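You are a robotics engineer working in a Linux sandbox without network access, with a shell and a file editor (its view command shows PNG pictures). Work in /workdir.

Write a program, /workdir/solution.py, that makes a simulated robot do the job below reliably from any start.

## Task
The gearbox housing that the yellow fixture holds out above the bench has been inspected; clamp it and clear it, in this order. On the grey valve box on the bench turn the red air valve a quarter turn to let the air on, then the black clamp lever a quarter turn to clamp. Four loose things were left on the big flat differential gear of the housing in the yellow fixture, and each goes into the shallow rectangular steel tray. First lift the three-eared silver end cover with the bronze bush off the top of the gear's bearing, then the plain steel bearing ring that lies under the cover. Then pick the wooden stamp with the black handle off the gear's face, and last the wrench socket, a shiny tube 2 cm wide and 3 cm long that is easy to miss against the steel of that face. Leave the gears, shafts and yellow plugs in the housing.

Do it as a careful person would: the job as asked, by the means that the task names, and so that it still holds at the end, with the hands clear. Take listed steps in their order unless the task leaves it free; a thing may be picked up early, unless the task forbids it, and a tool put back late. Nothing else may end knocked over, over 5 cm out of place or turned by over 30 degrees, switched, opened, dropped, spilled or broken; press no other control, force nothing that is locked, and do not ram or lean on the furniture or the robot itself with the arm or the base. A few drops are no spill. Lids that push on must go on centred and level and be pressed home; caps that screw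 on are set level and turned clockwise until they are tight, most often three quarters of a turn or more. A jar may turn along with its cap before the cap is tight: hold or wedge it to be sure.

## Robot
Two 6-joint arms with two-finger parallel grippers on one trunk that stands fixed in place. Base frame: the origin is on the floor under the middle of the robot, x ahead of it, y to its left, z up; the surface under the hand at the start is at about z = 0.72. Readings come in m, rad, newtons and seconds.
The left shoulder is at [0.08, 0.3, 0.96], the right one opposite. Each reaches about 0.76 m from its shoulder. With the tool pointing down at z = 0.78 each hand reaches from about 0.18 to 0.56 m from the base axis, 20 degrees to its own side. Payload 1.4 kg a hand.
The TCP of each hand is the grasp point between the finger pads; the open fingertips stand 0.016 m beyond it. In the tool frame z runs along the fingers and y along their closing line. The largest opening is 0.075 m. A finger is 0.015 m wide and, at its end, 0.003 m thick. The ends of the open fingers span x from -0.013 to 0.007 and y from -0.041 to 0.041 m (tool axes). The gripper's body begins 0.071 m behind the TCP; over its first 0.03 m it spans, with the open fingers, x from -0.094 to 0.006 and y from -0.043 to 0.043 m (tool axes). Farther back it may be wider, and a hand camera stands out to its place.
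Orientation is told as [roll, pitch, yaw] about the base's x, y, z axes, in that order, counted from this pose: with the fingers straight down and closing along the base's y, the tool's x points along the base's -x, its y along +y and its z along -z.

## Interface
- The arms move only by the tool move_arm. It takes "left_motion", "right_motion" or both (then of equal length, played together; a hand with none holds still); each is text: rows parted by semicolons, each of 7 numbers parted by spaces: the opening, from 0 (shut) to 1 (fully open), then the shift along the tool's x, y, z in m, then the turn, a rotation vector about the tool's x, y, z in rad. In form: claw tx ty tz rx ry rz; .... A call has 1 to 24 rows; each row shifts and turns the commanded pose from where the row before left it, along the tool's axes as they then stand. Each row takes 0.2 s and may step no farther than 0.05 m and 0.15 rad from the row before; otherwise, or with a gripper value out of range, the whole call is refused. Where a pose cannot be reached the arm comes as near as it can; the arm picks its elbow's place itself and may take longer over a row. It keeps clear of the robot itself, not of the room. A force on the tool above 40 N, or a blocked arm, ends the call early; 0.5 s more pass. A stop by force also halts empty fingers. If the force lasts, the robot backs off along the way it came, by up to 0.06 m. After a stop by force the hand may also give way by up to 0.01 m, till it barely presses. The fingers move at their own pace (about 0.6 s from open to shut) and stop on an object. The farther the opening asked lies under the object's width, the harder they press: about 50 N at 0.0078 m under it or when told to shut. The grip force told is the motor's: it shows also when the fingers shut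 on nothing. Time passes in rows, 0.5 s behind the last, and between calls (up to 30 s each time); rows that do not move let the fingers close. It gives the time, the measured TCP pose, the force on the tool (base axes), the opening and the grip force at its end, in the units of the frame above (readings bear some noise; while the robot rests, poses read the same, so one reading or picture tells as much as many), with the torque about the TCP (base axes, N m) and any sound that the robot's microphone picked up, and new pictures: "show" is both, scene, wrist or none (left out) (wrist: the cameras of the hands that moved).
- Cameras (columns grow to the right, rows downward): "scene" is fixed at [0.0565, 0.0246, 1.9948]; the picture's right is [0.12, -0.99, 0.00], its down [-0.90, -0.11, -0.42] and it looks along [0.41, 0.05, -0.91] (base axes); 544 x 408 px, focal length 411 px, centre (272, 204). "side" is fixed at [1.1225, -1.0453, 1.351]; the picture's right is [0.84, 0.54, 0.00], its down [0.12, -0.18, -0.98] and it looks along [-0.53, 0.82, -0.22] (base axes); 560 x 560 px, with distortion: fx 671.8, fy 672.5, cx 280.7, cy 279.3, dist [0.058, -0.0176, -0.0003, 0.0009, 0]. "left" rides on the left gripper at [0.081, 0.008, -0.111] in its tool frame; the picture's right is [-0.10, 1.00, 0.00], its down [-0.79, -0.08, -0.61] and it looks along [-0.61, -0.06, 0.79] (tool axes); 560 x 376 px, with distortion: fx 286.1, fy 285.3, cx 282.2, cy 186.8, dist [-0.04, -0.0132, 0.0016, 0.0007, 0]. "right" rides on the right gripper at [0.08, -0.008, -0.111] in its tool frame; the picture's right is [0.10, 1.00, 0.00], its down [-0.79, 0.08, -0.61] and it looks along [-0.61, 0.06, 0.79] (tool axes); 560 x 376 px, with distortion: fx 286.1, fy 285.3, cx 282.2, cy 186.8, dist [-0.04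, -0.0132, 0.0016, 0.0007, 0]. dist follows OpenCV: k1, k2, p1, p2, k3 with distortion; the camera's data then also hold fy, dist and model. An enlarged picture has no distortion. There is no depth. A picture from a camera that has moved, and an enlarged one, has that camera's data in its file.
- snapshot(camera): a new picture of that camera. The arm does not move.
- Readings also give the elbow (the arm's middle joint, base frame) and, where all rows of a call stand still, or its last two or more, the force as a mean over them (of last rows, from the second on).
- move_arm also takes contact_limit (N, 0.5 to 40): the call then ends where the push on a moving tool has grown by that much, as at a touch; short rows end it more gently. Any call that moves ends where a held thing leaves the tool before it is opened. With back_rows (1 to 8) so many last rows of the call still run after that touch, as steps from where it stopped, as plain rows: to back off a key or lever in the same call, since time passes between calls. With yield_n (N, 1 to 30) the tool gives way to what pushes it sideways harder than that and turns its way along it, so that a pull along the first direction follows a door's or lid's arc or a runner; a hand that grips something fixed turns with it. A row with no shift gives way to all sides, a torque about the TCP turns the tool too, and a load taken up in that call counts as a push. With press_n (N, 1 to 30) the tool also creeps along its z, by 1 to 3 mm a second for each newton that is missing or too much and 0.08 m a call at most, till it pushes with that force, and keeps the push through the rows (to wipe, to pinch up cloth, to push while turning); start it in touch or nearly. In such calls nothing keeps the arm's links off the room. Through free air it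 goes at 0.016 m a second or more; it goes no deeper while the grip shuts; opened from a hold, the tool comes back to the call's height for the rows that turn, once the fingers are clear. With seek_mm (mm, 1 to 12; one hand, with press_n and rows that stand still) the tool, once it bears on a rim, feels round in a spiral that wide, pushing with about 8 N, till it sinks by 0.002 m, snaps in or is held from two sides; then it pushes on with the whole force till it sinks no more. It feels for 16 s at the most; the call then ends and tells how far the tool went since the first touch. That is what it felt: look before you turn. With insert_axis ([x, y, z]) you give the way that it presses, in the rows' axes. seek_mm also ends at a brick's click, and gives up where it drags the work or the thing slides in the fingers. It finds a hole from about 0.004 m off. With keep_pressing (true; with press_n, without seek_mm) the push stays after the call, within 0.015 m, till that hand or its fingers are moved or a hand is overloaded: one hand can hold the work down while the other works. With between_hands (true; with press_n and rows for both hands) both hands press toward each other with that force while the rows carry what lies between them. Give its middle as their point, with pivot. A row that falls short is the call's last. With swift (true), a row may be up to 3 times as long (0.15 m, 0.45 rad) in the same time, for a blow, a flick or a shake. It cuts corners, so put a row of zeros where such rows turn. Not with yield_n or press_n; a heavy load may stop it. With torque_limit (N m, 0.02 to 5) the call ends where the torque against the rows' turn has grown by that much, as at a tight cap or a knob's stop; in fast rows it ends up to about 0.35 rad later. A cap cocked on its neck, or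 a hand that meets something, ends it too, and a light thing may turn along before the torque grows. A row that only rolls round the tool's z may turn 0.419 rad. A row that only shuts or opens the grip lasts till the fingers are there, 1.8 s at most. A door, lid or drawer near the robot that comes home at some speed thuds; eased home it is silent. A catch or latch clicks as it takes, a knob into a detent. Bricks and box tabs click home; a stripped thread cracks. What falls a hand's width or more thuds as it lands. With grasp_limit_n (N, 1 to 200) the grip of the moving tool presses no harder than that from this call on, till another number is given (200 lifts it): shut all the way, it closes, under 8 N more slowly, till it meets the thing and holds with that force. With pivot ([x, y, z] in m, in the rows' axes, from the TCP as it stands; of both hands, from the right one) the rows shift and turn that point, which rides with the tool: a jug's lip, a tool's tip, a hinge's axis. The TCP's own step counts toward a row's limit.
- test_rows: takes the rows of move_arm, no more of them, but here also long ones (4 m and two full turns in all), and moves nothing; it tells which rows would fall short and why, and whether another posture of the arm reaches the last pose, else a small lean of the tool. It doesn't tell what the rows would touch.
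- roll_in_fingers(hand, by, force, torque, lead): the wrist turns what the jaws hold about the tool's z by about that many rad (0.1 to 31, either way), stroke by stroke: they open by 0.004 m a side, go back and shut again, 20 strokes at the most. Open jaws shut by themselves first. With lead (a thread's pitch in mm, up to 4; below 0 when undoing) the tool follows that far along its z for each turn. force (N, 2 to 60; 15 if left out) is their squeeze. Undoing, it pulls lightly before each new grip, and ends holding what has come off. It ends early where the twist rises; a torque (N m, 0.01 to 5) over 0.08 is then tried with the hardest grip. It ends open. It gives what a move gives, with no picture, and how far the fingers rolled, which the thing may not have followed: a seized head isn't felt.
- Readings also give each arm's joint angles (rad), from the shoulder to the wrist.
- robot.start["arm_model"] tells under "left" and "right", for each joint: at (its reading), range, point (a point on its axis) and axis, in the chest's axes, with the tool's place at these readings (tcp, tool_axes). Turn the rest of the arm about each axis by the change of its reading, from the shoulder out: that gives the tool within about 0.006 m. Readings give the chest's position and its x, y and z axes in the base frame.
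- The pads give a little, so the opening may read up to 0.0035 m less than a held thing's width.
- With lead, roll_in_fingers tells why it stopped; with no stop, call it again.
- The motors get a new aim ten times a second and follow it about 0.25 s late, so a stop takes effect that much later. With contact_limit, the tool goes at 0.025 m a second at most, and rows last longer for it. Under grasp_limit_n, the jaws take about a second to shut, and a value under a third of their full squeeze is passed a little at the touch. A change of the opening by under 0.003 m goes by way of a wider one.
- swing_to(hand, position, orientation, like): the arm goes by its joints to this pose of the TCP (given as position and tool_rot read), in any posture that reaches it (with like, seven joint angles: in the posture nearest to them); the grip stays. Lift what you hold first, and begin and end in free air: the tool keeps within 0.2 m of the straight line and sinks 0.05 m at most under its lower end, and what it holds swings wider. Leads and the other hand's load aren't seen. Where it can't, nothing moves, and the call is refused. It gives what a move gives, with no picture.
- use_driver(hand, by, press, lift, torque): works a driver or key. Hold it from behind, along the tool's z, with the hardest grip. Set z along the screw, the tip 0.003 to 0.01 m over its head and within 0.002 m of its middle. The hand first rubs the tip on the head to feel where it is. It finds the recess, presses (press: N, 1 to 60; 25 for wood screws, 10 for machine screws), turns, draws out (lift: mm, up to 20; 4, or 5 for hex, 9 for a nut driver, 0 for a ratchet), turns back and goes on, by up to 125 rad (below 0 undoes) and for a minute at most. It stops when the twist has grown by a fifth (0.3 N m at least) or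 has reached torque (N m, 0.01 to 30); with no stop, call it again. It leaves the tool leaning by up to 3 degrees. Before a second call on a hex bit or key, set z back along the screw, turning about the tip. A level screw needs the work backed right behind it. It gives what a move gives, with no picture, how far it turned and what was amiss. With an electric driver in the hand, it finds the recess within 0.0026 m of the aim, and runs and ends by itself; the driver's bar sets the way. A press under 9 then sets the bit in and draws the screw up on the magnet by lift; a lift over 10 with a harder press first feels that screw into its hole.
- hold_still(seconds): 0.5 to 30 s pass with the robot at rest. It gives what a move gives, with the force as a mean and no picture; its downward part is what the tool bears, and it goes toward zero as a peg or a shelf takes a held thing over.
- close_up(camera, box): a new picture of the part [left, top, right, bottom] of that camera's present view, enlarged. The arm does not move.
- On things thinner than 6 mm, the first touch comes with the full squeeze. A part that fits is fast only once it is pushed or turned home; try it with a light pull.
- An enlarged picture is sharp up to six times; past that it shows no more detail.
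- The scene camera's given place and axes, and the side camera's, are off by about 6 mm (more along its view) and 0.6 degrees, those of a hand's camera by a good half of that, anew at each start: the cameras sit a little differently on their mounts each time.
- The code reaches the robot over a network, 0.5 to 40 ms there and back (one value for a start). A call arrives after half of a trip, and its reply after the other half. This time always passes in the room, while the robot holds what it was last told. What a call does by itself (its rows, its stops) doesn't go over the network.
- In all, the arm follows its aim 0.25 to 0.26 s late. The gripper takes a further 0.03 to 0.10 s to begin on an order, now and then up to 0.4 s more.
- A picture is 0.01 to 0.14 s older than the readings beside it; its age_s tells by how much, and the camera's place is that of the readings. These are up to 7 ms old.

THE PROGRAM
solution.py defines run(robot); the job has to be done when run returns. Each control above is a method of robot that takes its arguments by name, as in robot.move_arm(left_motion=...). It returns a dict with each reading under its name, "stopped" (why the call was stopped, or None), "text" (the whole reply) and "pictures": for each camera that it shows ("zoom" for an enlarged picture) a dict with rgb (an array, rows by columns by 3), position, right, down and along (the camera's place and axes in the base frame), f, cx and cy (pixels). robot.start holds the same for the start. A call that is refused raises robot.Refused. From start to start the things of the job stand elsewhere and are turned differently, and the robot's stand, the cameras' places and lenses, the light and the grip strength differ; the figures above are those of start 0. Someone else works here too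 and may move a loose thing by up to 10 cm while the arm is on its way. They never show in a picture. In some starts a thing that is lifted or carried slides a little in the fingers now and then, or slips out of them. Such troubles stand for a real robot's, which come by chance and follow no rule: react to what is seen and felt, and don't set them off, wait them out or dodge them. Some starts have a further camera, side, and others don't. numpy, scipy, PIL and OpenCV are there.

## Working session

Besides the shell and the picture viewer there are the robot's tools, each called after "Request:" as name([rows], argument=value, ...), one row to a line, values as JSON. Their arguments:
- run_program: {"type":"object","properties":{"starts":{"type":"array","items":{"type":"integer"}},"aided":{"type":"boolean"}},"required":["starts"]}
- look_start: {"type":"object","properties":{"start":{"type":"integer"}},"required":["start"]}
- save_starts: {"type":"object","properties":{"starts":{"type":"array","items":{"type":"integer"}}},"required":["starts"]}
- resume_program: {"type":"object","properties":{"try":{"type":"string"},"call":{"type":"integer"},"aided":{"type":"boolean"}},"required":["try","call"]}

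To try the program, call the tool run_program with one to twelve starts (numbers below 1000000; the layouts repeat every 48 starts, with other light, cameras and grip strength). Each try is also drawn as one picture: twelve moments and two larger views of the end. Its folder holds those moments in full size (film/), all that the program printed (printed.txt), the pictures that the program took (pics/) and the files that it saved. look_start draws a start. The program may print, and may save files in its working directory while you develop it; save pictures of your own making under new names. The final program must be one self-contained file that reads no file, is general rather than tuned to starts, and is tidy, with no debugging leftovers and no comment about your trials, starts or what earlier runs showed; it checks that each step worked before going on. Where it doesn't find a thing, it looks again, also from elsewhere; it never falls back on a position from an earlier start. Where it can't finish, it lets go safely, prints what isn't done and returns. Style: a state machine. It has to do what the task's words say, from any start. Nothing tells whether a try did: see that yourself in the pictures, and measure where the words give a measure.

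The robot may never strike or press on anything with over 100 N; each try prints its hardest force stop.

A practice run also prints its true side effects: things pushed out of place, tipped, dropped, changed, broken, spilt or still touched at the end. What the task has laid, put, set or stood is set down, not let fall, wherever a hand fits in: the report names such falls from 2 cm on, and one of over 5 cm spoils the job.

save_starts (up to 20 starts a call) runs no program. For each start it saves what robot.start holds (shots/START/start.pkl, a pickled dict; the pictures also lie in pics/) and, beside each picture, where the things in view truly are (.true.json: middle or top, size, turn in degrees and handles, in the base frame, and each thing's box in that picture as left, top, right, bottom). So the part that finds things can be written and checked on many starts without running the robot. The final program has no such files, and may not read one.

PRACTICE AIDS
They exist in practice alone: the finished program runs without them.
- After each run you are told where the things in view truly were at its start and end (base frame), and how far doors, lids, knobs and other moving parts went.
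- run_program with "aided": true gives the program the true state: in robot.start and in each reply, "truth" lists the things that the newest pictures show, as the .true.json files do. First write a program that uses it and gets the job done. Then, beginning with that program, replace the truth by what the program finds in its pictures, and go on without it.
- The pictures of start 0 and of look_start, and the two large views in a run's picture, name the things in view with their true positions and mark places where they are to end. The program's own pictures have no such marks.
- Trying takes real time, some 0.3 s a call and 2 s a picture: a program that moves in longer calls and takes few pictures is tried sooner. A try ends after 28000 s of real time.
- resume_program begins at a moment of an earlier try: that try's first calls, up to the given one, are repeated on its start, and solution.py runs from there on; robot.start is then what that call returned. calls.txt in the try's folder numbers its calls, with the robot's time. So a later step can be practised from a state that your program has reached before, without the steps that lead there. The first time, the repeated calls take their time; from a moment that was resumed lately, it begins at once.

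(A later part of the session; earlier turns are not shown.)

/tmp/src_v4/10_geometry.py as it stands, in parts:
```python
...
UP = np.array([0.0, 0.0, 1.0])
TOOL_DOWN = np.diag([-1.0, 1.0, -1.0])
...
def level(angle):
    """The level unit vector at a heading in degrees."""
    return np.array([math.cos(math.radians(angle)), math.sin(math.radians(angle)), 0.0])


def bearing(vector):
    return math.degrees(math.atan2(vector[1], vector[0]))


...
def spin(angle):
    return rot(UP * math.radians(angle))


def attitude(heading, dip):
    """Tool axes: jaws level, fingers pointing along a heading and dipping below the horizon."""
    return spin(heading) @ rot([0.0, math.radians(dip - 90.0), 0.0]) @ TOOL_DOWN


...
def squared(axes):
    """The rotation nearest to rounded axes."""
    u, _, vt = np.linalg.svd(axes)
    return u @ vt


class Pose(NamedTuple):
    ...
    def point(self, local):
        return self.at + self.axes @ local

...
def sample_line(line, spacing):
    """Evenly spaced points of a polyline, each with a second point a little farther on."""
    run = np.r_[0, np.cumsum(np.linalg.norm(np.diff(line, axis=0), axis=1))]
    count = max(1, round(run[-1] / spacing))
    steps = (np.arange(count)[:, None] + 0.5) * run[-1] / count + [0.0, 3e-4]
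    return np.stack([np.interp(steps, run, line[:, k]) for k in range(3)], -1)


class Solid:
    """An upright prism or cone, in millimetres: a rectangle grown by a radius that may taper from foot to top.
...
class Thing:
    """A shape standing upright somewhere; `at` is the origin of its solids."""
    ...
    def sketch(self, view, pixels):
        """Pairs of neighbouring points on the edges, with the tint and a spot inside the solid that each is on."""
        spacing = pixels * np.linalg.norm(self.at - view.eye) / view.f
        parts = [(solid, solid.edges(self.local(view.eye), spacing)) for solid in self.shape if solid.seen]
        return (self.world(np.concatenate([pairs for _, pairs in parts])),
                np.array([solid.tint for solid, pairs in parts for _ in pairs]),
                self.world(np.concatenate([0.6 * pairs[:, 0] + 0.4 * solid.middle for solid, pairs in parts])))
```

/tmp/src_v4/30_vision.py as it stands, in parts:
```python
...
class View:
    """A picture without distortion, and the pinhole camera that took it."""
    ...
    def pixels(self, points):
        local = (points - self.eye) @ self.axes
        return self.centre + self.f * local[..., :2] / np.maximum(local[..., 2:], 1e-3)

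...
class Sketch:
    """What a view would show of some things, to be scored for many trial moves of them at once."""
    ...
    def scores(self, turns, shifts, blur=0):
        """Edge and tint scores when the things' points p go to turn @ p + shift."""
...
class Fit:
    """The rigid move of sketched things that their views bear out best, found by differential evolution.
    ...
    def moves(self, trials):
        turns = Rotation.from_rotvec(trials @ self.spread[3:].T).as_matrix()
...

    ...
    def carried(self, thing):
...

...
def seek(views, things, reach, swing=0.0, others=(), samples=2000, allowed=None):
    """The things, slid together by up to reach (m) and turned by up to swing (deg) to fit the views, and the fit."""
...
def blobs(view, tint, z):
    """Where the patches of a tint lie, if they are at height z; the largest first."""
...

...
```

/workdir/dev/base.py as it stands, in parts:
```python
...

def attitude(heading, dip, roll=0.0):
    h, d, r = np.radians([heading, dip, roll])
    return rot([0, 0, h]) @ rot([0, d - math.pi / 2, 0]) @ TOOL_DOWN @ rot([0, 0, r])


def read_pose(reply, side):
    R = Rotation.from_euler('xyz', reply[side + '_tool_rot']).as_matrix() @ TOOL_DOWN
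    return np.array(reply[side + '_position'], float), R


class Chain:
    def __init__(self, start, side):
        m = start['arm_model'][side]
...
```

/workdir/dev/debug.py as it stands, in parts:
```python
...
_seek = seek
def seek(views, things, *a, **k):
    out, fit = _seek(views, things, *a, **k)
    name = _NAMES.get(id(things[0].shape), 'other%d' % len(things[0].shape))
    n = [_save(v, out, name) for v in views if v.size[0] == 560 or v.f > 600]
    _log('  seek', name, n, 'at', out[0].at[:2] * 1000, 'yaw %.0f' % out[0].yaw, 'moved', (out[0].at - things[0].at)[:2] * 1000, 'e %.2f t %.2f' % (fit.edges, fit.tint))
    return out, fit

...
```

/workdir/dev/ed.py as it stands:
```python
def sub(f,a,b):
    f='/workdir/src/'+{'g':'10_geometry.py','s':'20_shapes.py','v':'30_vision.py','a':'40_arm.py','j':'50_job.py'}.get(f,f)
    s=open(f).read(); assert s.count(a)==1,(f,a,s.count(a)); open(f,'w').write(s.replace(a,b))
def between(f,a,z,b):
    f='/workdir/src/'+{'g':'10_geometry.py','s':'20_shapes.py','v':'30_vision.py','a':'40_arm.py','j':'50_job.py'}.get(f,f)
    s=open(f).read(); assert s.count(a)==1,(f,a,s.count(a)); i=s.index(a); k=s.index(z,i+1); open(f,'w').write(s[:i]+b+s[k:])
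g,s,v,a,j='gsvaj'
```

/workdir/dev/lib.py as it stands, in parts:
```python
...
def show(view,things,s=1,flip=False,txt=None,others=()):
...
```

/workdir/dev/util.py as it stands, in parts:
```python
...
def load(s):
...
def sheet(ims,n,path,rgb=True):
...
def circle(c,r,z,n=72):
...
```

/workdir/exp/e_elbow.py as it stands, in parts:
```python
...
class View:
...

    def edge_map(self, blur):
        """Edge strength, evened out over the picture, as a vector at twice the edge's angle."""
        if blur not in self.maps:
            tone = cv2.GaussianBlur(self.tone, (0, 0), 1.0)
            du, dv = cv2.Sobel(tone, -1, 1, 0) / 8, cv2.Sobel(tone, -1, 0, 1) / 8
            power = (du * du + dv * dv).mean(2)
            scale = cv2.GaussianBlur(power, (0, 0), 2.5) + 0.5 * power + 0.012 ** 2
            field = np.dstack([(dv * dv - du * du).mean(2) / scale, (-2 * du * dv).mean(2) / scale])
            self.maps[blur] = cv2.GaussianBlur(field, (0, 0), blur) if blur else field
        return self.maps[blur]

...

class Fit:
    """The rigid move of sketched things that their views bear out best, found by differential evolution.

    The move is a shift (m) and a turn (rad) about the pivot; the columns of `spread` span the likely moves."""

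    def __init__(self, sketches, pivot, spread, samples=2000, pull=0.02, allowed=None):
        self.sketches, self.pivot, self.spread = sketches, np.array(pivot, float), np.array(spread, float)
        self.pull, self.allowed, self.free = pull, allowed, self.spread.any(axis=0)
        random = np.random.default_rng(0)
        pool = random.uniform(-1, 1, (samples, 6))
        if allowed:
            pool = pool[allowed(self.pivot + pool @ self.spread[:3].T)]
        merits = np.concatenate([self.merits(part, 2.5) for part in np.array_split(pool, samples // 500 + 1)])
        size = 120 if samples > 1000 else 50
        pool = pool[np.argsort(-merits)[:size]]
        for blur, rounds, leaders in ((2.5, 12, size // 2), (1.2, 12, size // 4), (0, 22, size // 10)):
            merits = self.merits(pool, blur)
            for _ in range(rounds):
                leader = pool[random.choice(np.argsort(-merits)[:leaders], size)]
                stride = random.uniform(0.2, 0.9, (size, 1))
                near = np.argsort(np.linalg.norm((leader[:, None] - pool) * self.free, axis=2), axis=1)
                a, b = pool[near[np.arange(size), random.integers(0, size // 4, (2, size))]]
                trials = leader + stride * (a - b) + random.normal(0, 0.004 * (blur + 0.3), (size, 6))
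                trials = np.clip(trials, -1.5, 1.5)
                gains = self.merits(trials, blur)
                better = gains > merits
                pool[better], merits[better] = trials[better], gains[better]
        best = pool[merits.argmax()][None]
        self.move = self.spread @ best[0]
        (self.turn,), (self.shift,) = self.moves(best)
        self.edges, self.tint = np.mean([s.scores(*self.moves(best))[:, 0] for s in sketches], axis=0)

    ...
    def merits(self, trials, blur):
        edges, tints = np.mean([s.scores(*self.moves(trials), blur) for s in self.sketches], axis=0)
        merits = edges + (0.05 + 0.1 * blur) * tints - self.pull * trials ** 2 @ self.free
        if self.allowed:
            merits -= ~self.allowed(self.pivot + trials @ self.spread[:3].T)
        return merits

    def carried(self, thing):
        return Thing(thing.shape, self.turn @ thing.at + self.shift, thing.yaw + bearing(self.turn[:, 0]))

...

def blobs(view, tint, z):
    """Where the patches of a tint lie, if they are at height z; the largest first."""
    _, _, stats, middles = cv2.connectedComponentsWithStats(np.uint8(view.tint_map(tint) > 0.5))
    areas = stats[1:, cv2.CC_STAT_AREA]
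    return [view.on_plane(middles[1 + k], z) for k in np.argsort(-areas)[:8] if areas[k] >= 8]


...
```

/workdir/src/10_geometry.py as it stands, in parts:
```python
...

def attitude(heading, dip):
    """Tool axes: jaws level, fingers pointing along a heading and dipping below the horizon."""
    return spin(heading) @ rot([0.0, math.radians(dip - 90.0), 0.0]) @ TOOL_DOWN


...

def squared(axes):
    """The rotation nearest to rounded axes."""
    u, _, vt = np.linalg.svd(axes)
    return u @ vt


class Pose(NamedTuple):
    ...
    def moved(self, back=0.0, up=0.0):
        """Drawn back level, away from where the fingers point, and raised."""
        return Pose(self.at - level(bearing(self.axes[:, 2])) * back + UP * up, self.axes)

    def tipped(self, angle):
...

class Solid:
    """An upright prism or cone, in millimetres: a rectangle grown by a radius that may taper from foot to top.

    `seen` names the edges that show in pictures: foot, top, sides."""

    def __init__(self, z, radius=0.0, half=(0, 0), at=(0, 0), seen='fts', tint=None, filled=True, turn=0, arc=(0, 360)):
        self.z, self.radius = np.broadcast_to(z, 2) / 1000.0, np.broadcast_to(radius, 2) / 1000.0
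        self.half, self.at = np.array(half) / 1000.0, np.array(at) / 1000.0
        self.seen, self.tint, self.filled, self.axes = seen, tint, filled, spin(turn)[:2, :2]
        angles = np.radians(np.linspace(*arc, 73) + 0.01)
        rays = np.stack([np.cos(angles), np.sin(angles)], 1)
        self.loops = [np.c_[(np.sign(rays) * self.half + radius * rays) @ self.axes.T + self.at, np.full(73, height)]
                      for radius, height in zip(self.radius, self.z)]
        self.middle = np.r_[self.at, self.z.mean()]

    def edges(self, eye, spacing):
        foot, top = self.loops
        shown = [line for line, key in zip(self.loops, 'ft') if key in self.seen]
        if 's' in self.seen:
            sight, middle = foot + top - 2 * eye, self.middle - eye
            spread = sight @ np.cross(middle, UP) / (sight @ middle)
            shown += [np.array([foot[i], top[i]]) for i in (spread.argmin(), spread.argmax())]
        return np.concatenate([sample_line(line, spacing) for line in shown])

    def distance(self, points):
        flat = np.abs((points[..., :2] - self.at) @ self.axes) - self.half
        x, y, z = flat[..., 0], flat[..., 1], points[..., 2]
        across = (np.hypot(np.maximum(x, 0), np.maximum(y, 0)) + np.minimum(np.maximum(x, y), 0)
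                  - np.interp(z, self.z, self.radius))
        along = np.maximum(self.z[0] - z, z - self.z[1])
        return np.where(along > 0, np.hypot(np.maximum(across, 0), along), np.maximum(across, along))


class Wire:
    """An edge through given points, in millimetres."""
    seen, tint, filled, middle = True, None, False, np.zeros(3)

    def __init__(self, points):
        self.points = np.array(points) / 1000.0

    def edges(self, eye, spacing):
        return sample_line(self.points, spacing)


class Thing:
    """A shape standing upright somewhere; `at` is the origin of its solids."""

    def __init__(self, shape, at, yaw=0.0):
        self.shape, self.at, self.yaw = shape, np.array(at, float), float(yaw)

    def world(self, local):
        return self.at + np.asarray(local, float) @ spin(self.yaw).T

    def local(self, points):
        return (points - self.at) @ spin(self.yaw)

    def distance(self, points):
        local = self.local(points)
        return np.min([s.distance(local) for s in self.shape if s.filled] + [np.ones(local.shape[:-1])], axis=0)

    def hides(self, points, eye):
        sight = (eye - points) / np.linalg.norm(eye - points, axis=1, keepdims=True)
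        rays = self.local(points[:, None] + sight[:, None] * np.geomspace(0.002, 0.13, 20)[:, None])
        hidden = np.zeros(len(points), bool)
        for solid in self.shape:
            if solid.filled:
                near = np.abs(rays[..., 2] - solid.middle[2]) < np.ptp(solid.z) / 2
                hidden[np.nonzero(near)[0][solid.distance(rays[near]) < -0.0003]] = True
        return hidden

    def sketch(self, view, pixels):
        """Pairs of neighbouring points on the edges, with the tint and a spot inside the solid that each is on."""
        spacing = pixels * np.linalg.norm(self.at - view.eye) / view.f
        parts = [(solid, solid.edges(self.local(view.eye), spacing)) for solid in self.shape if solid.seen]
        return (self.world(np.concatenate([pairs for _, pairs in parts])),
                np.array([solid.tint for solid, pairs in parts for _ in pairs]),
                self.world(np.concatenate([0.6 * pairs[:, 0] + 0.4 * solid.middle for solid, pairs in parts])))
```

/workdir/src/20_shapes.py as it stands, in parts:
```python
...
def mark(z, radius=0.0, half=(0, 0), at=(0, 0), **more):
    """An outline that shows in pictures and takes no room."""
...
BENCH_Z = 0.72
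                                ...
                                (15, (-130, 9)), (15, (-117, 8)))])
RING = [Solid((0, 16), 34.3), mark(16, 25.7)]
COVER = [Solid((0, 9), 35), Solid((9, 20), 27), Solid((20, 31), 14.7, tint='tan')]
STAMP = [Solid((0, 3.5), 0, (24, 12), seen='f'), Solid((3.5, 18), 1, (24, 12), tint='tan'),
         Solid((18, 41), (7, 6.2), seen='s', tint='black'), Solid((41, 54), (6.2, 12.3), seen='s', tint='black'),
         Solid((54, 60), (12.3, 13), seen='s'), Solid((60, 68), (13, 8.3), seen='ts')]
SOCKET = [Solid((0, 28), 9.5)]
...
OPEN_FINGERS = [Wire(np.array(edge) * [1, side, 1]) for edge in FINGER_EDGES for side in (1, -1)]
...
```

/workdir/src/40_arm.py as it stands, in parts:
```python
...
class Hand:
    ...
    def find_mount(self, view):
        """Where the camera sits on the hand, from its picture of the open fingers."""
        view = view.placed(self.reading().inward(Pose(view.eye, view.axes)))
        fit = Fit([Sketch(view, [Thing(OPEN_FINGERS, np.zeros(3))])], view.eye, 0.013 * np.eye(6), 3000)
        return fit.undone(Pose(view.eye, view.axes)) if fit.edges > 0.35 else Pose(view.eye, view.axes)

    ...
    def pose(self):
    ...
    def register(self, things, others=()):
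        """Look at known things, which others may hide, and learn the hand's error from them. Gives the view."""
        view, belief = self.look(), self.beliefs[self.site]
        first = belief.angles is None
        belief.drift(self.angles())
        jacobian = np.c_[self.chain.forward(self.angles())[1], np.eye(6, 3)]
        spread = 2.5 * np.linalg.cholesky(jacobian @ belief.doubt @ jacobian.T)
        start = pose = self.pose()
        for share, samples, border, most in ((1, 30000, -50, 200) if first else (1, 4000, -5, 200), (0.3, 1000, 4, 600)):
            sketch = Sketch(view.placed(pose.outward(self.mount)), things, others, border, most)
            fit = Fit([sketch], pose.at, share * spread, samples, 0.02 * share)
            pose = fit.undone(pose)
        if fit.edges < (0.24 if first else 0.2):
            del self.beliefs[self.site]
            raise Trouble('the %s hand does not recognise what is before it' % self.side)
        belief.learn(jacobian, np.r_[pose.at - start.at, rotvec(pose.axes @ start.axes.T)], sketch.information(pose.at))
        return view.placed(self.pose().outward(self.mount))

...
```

View /tmp/v/a.png

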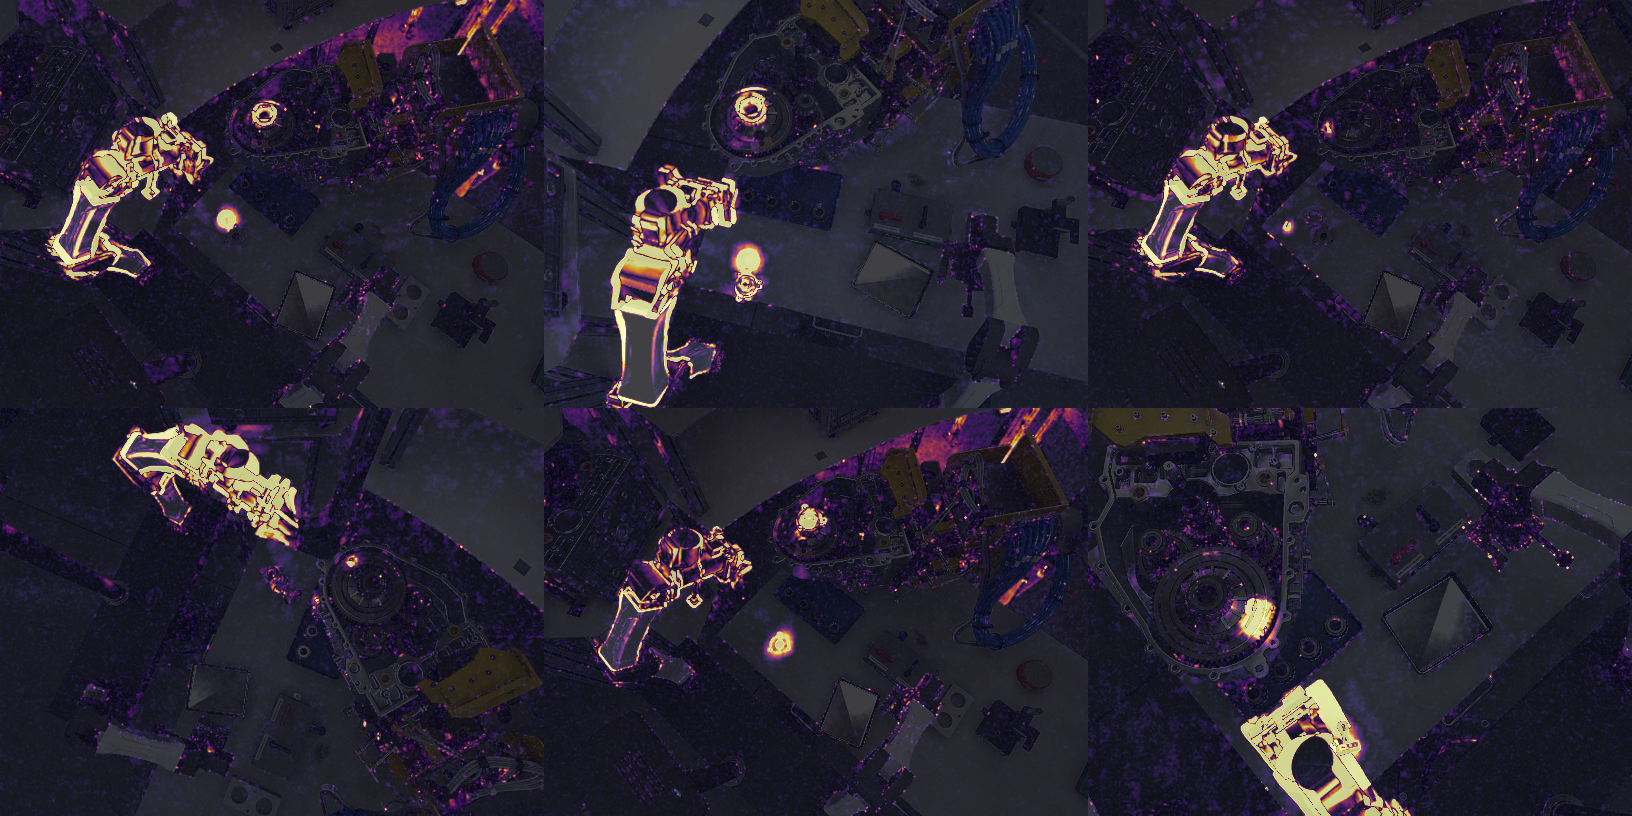

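```bash
cd /workdir; cp -r src /tmp/src_v5; cd dev; cat > /tmp/p3.py <<'EOF'
from ed import *
# ---- geometry
between(g, "def attitude(heading, dip):", "def squared(axes):", '''def attitude(heading, dip, roll=0.0):
    """Tool axes with the fingers along a heading, dipping below the horizon, and the jaws rolled from level."""
    return Rotation.from_euler('ZXY', [heading, roll, dip - 90.0], degrees=True).as_matrix() @ TOOL_DOWN


def angles_of(axes):
    """The heading, dip and roll of tool axes."""
    heading, roll, pitch = Rotation.from_matrix(axes @ TOOL_DOWN).as_euler('ZXY', degrees=True)
    return heading, pitch + 90.0, roll


''')
sub(g, "level(bearing(self.axes[:, 2])) * back + UP * up, self.axes)\n", '''level(angles_of(self.axes)[0]) * back + UP * up, self.axes)

    def backed(self, distance):
        """Drawn back along the fingers."""
        return Pose(self.at - self.axes[:, 2] * distance, self.axes)
''')
between(g, "class Solid:", "class Wire:", '''class Solid:
    """An upright prism or cone, in millimetres: a rectangle grown by a radius that may taper from foot to top.

    `seen` names the edges that show in pictures: foot, top, sides."""

    def __init__(self, z, radius=0.0, half=(0, 0), at=(0, 0), seen='fts', tint=None, filled=True, turn=0,
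                 arc=(0, 360), bore=0.0):
        self.z, self.radius, self.bore, self.half, self.at = (np.broadcast_to(pair, 2) / 1000.0
                                                              for pair in (z, radius, bore, half, at))
        self.seen, self.tint, self.filled, self.axes = seen, tint, filled, spin(turn)[:2, :2]
        self.middle = np.r_[self.at, self.z.mean()]
        angles = np.radians(np.linspace(*arc, 73) + 0.01)
        rays = np.stack([np.cos(angles), np.sin(angles)], 1)
        self.loops = [np.c_[(np.sign(rays) * self.half + size * rays) @ self.axes.T + self.at, np.full(73, height)]
                      for sizes in (self.radius, self.bore)[:1 + self.bore.any()]
                      for size, height in zip(sizes, self.z)]

    def edges(self, eye, spacing):
        foot, top = self.loops[:2]
        shown = [line for line, key in zip(self.loops, 'ftft') if key in self.seen]
        if 's' in self.seen:
            sight, middle = foot + top - 2 * eye, self.middle - eye
            spread = sight @ np.cross(middle, UP) / (sight @ middle)
            shown += [np.array([foot[i], top[i]]) for i in (spread.argmin(), spread.argmax())]
        return np.concatenate([sample_line(line, spacing) for line in shown])

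    def distance(self, points):
        flat = np.abs((points[..., :2] - self.at) @ self.axes) - self.half
        x, y, z = flat[..., 0], flat[..., 1], points[..., 2]
        out = np.hypot(np.maximum(x, 0), np.maximum(y, 0)) + np.minimum(np.maximum(x, y), 0)
        across = out - np.interp(z, self.z, self.radius)
        if self.bore.any():
            across = np.maximum(across, np.interp(z, self.z, self.bore) - out)
        along = np.maximum(self.z[0] - z, z - self.z[1])
        return np.where(along > 0, np.hypot(np.maximum(across, 0), along), np.maximum(across, along))


''')
between(g, "class Thing:", "    def distance(self, points):\n        local", '''class Thing:
    """A shape in some place: `at` is the origin of its solids, `turn` a heading in degrees or the shape's axes."""

    def __init__(self, shape, at, turn=0.0):
        self.shape, self.at = shape, np.array(at, float)
        self.axes = turn if np.ndim(turn) else spin(turn)
        self.yaw = bearing(self.axes[:, 0])

    def world(self, local):
        return self.at + np.asarray(local, float) @ self.axes.T

    def local(self, points):
        return (points - self.at) @ self.axes

    def hull(self):
        return self.world(np.concatenate([line for solid in self.shape for line in solid.loops]))

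    def foot(self):
        """The point below its middle at the height of its lowest point."""
        low, high = self.hull().min(0), self.hull().max(0)
        return np.r_[(low + high)[:2] / 2, low[2]]

    def radius(self):
        return np.linalg.norm((self.hull() - self.foot())[:, :2], axis=1).max()

    def shifted(self, shift):
        return Thing(self.shape, self.at + shift, self.axes)

    def swung(self, centre, angle):
        return Thing(self.shape, *Pose(self.at, self.axes).swung(centre, angle))

''')
# ---- shapes
between(s, "RING = [", "STAMP = [", '''RING = [Solid((0, 16), 34.3, bore=(31, 25.7))]
EARS = {angle: 41 * level(angle)[:2] for angle in (0, 120, 240)}
COVER = ([Solid((0, 9), 35, bore=14.7), Solid((9, 20), 27), Solid((20, 31), 14.7, tint='tan')]
         + [Solid((0, 9), 9, at=at, seen='ft', arc=(angle - 100, angle + 100)) for angle, at in EARS.items()]
         + [mark(z, 4.5, at=at) for at in EARS.values() for z in (0, 9)])
''')
# ---- vision
between(v, "class Fit:", "        random = np", '''class Fit:
    """The rigid move of sketched things that their view bears out best, found by differential evolution.

    The move is a shift (m) and a turn (rad) about the pivot; the columns of `spread` span the likely moves."""

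    def __init__(self, sketch, pivot, spread, samples=2000, pull=0.02, allowed=None):
        self.sketch, self.pivot, self.spread = sketch, np.array(pivot, float), np.array(spread, float)
        self.pull, self.allowed, self.free = pull, allowed, self.spread.any(axis=0)
''')
sub(v, "np.mean([s.scores(*self.moves(best))[:, 0] for s in sketches], axis=0)", "sketch.scores(*self.moves(best))[:, 0]")
sub(v, "np.mean([s.scores(*self.moves(trials), blur) for s in self.sketches], axis=0)", "self.sketch.scores(*self.moves(trials), blur)")
sub(v, "thing.yaw + bearing(self.turn[:, 0]))", "self.turn @ thing.axes)")
between(v, "def seek(views", "def blobs(", '''def seek(view, things, reach, swing=0.0, others=(), samples=2000, allowed=None, rise=0.0, tilt=0.0):
    """The things, moved together to fit a view, and the fit.

    They slide by up to reach and rise (m), and turn by up to swing and tilt (degrees)."""
    spread = np.r_[np.broadcast_to(reach, 2), rise, np.radians([tilt, tilt, swing])]
    for border, most in ((-999, 150), (4, 600)):
        fit = Fit(Sketch(view, things, others, border, most), things[0].at, np.diag(spread), samples, 0.005, allowed)
        things = [fit.carried(thing) for thing in things]
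        spread, samples = np.minimum(spread, np.repeat([0.004, 0.08], 3)), 500
    return things, fit


def recognise(view, shape, spot):
    """The shape as it lies, any way up, near a spot on a surface, and how well that fits the view."""
    steps = np.arange(-0.036, 0.037, 0.003)
    shifts = np.array([(x, y, 0.0) for x in steps for y in steps])
    turns, guesses = np.broadcast_to(np.eye(3), (len(shifts), 3, 3)), []
    twists = (0, 40, 80) if shape is COVER else (0, 90) if shape is STAMP else (0,)
    for angles in itertools.product(range(0, 360, 24), range(0, 181, 30), twists):
        thing = Thing(shape, spot, Rotation.from_euler('ZYZ', angles, degrees=True).as_matrix())
        thing = thing.shifted(spot - thing.foot())
        merits = [1, 0.15] @ Sketch(view, [thing], most=150).scores(turns, shifts, 3.5)
        guesses.append((merits.max(), thing.shifted(shifts[merits.argmax()])))
    found = []
    for _, thing in sorted(guesses, key=lambda guess: -guess[0])[:10]:
        (thing,), _ = seek(view, [thing], 0.012, 20, samples=1000, tilt=20)
        sight = thing.at - view.eye
        thing = thing.shifted(sight * (spot - thing.foot())[2] / sight[2])
        (thing,), fit = seek(view, [thing], 0.003, 5, samples=500, tilt=5)
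        found.append((thing, fit.edges))
    return max(found, key=lambda pair: pair[1])


''')
sub(v, "    def edge_map(self, blur):", '''    def covered(self, balls):
        """The pixels that show balls, each given by its centre and radius."""
        mask = np.zeros(self.size[::-1], np.uint8)
        for centre, radius in balls:
            size = self.f * radius / max((centre - self.eye) @ self.axes[:, 2], radius)
            cv2.circle(mask, [int(value) for value in self.pixels(centre)], int(size), 1, -1)
        return mask > 0

    def edge_map(self, blur):''')
sub(a, "Fit([Sketch(view, [Thing(OPEN_FINGERS, np.zeros(3))])], view.eye", "Fit(Sketch(view, [Thing(OPEN_FINGERS, np.zeros(3))]), view.eye")
sub(a, "Fit([sketch], pose.at", "Fit(sketch, pose.at")
EOF
PYTHONPATH=. python /tmp/p3.py; cat > r1.py <<'EOF'
from lib import *
import sys
def mk(d):
    v=View.__new__(View); v.__dict__.update(d); v.maps={}; return v
SHP=dict(cover=COVER,ring=RING,stamp=STAMP,socket=SOCKET); NM=dict(cover='bearing end cover',ring='bearing outer ring',stamp='inspection stamp',socket='socket')
if __name__=='__main__':
  ims=[]
  for part in sys.argv[1].split(','):
    for f in sorted(glob.glob('/workdir/runs/039_*/drop_%s.pkl'%part)):
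        d=pickle.load(open(f,'rb'))
        if 'zoom' not in d or 'start12' in f and part!='stamp': continue
        v=mk(d['zoom']); t=[t for t in d['truth'] if t['name']==NM[part]][0]
        spot=np.r_[np.array(t['centre'][:2])+[0.008,-0.008],BENCH_Z]
        t0=time.time(); th,e=recognise(v,SHP[part],spot)
        tilt=np.degrees(np.arccos(th.axes[2,2]))
        print(f.split('/')[3],part,'e %.2f'%e,'tilt %.0f (%s)'%(tilt,t['tilt']),np.round((th.foot()-t['centre'])[:2]*1000),'%.0fs'%(time.time()-t0),flush=True)
        ims.append(show(v,[th],1,txt='')[54:354,122:422].copy())
  sheet(ims,6,'/tmp/v/%s.png'%sys.argv[2])
EOF
(timeout 550 python r1.py cover,socket a > /tmp/o1.txt 2>&1 &  timeout 550 python r1.py ring,stamp b > /tmp/o2.txt 2>&1; wait); cat /tmp/o1.txt /tmp/o2.txt; python -c "
import cv2,numpy as np
cv2.imwrite('/tmp/v/a.png',np.vstack([cv2.imread('/tmp/v/a.png'),cv2.imread('/tmp/v/b.png')]))"
```

```text
039_start18 cover e 0.57 tilt 167 (140) [-11. -20.] 16s
039_start30 cover e 0.63 tilt 9 (0) [-12.   3.] 19s
039_start33 cover e 0.70 tilt 9 (0) [ 8. -0.] 17s
039_start5 cover e 0.33 tilt 131 (138) [ 8. -3.] 16s
039_start9 cover e 0.63 tilt 10 (0) [-0. -4.] 18s
039_start18 socket e 0.49 tilt 145 (80) [ -8. -12.] 4s
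039_start30 socket e 0.45 tilt 78 (80) [-7.  4.] 4s
039_start33 socket e 0.67 tilt 13 (90) [30.  7.] 4s
039_start18 ring e 0.62 tilt 20 (180) [-10. -11.] 6s
039_start30 ring e 0.73 tilt 2 (0) [-5.  6.] 6s
039_start33 ring e 0.81 tilt 22 (29) [21.  1.] 6s
039_start12 stamp e 0.70 tilt 89 (96) [ 5. 24.] 11s
039_start30 stamp e 0.74 tilt 89 (91) [-6.  3.] 11s
039_start33 stamp e 0.79 tilt 97 (100) [ 9. -6.] 10s
```

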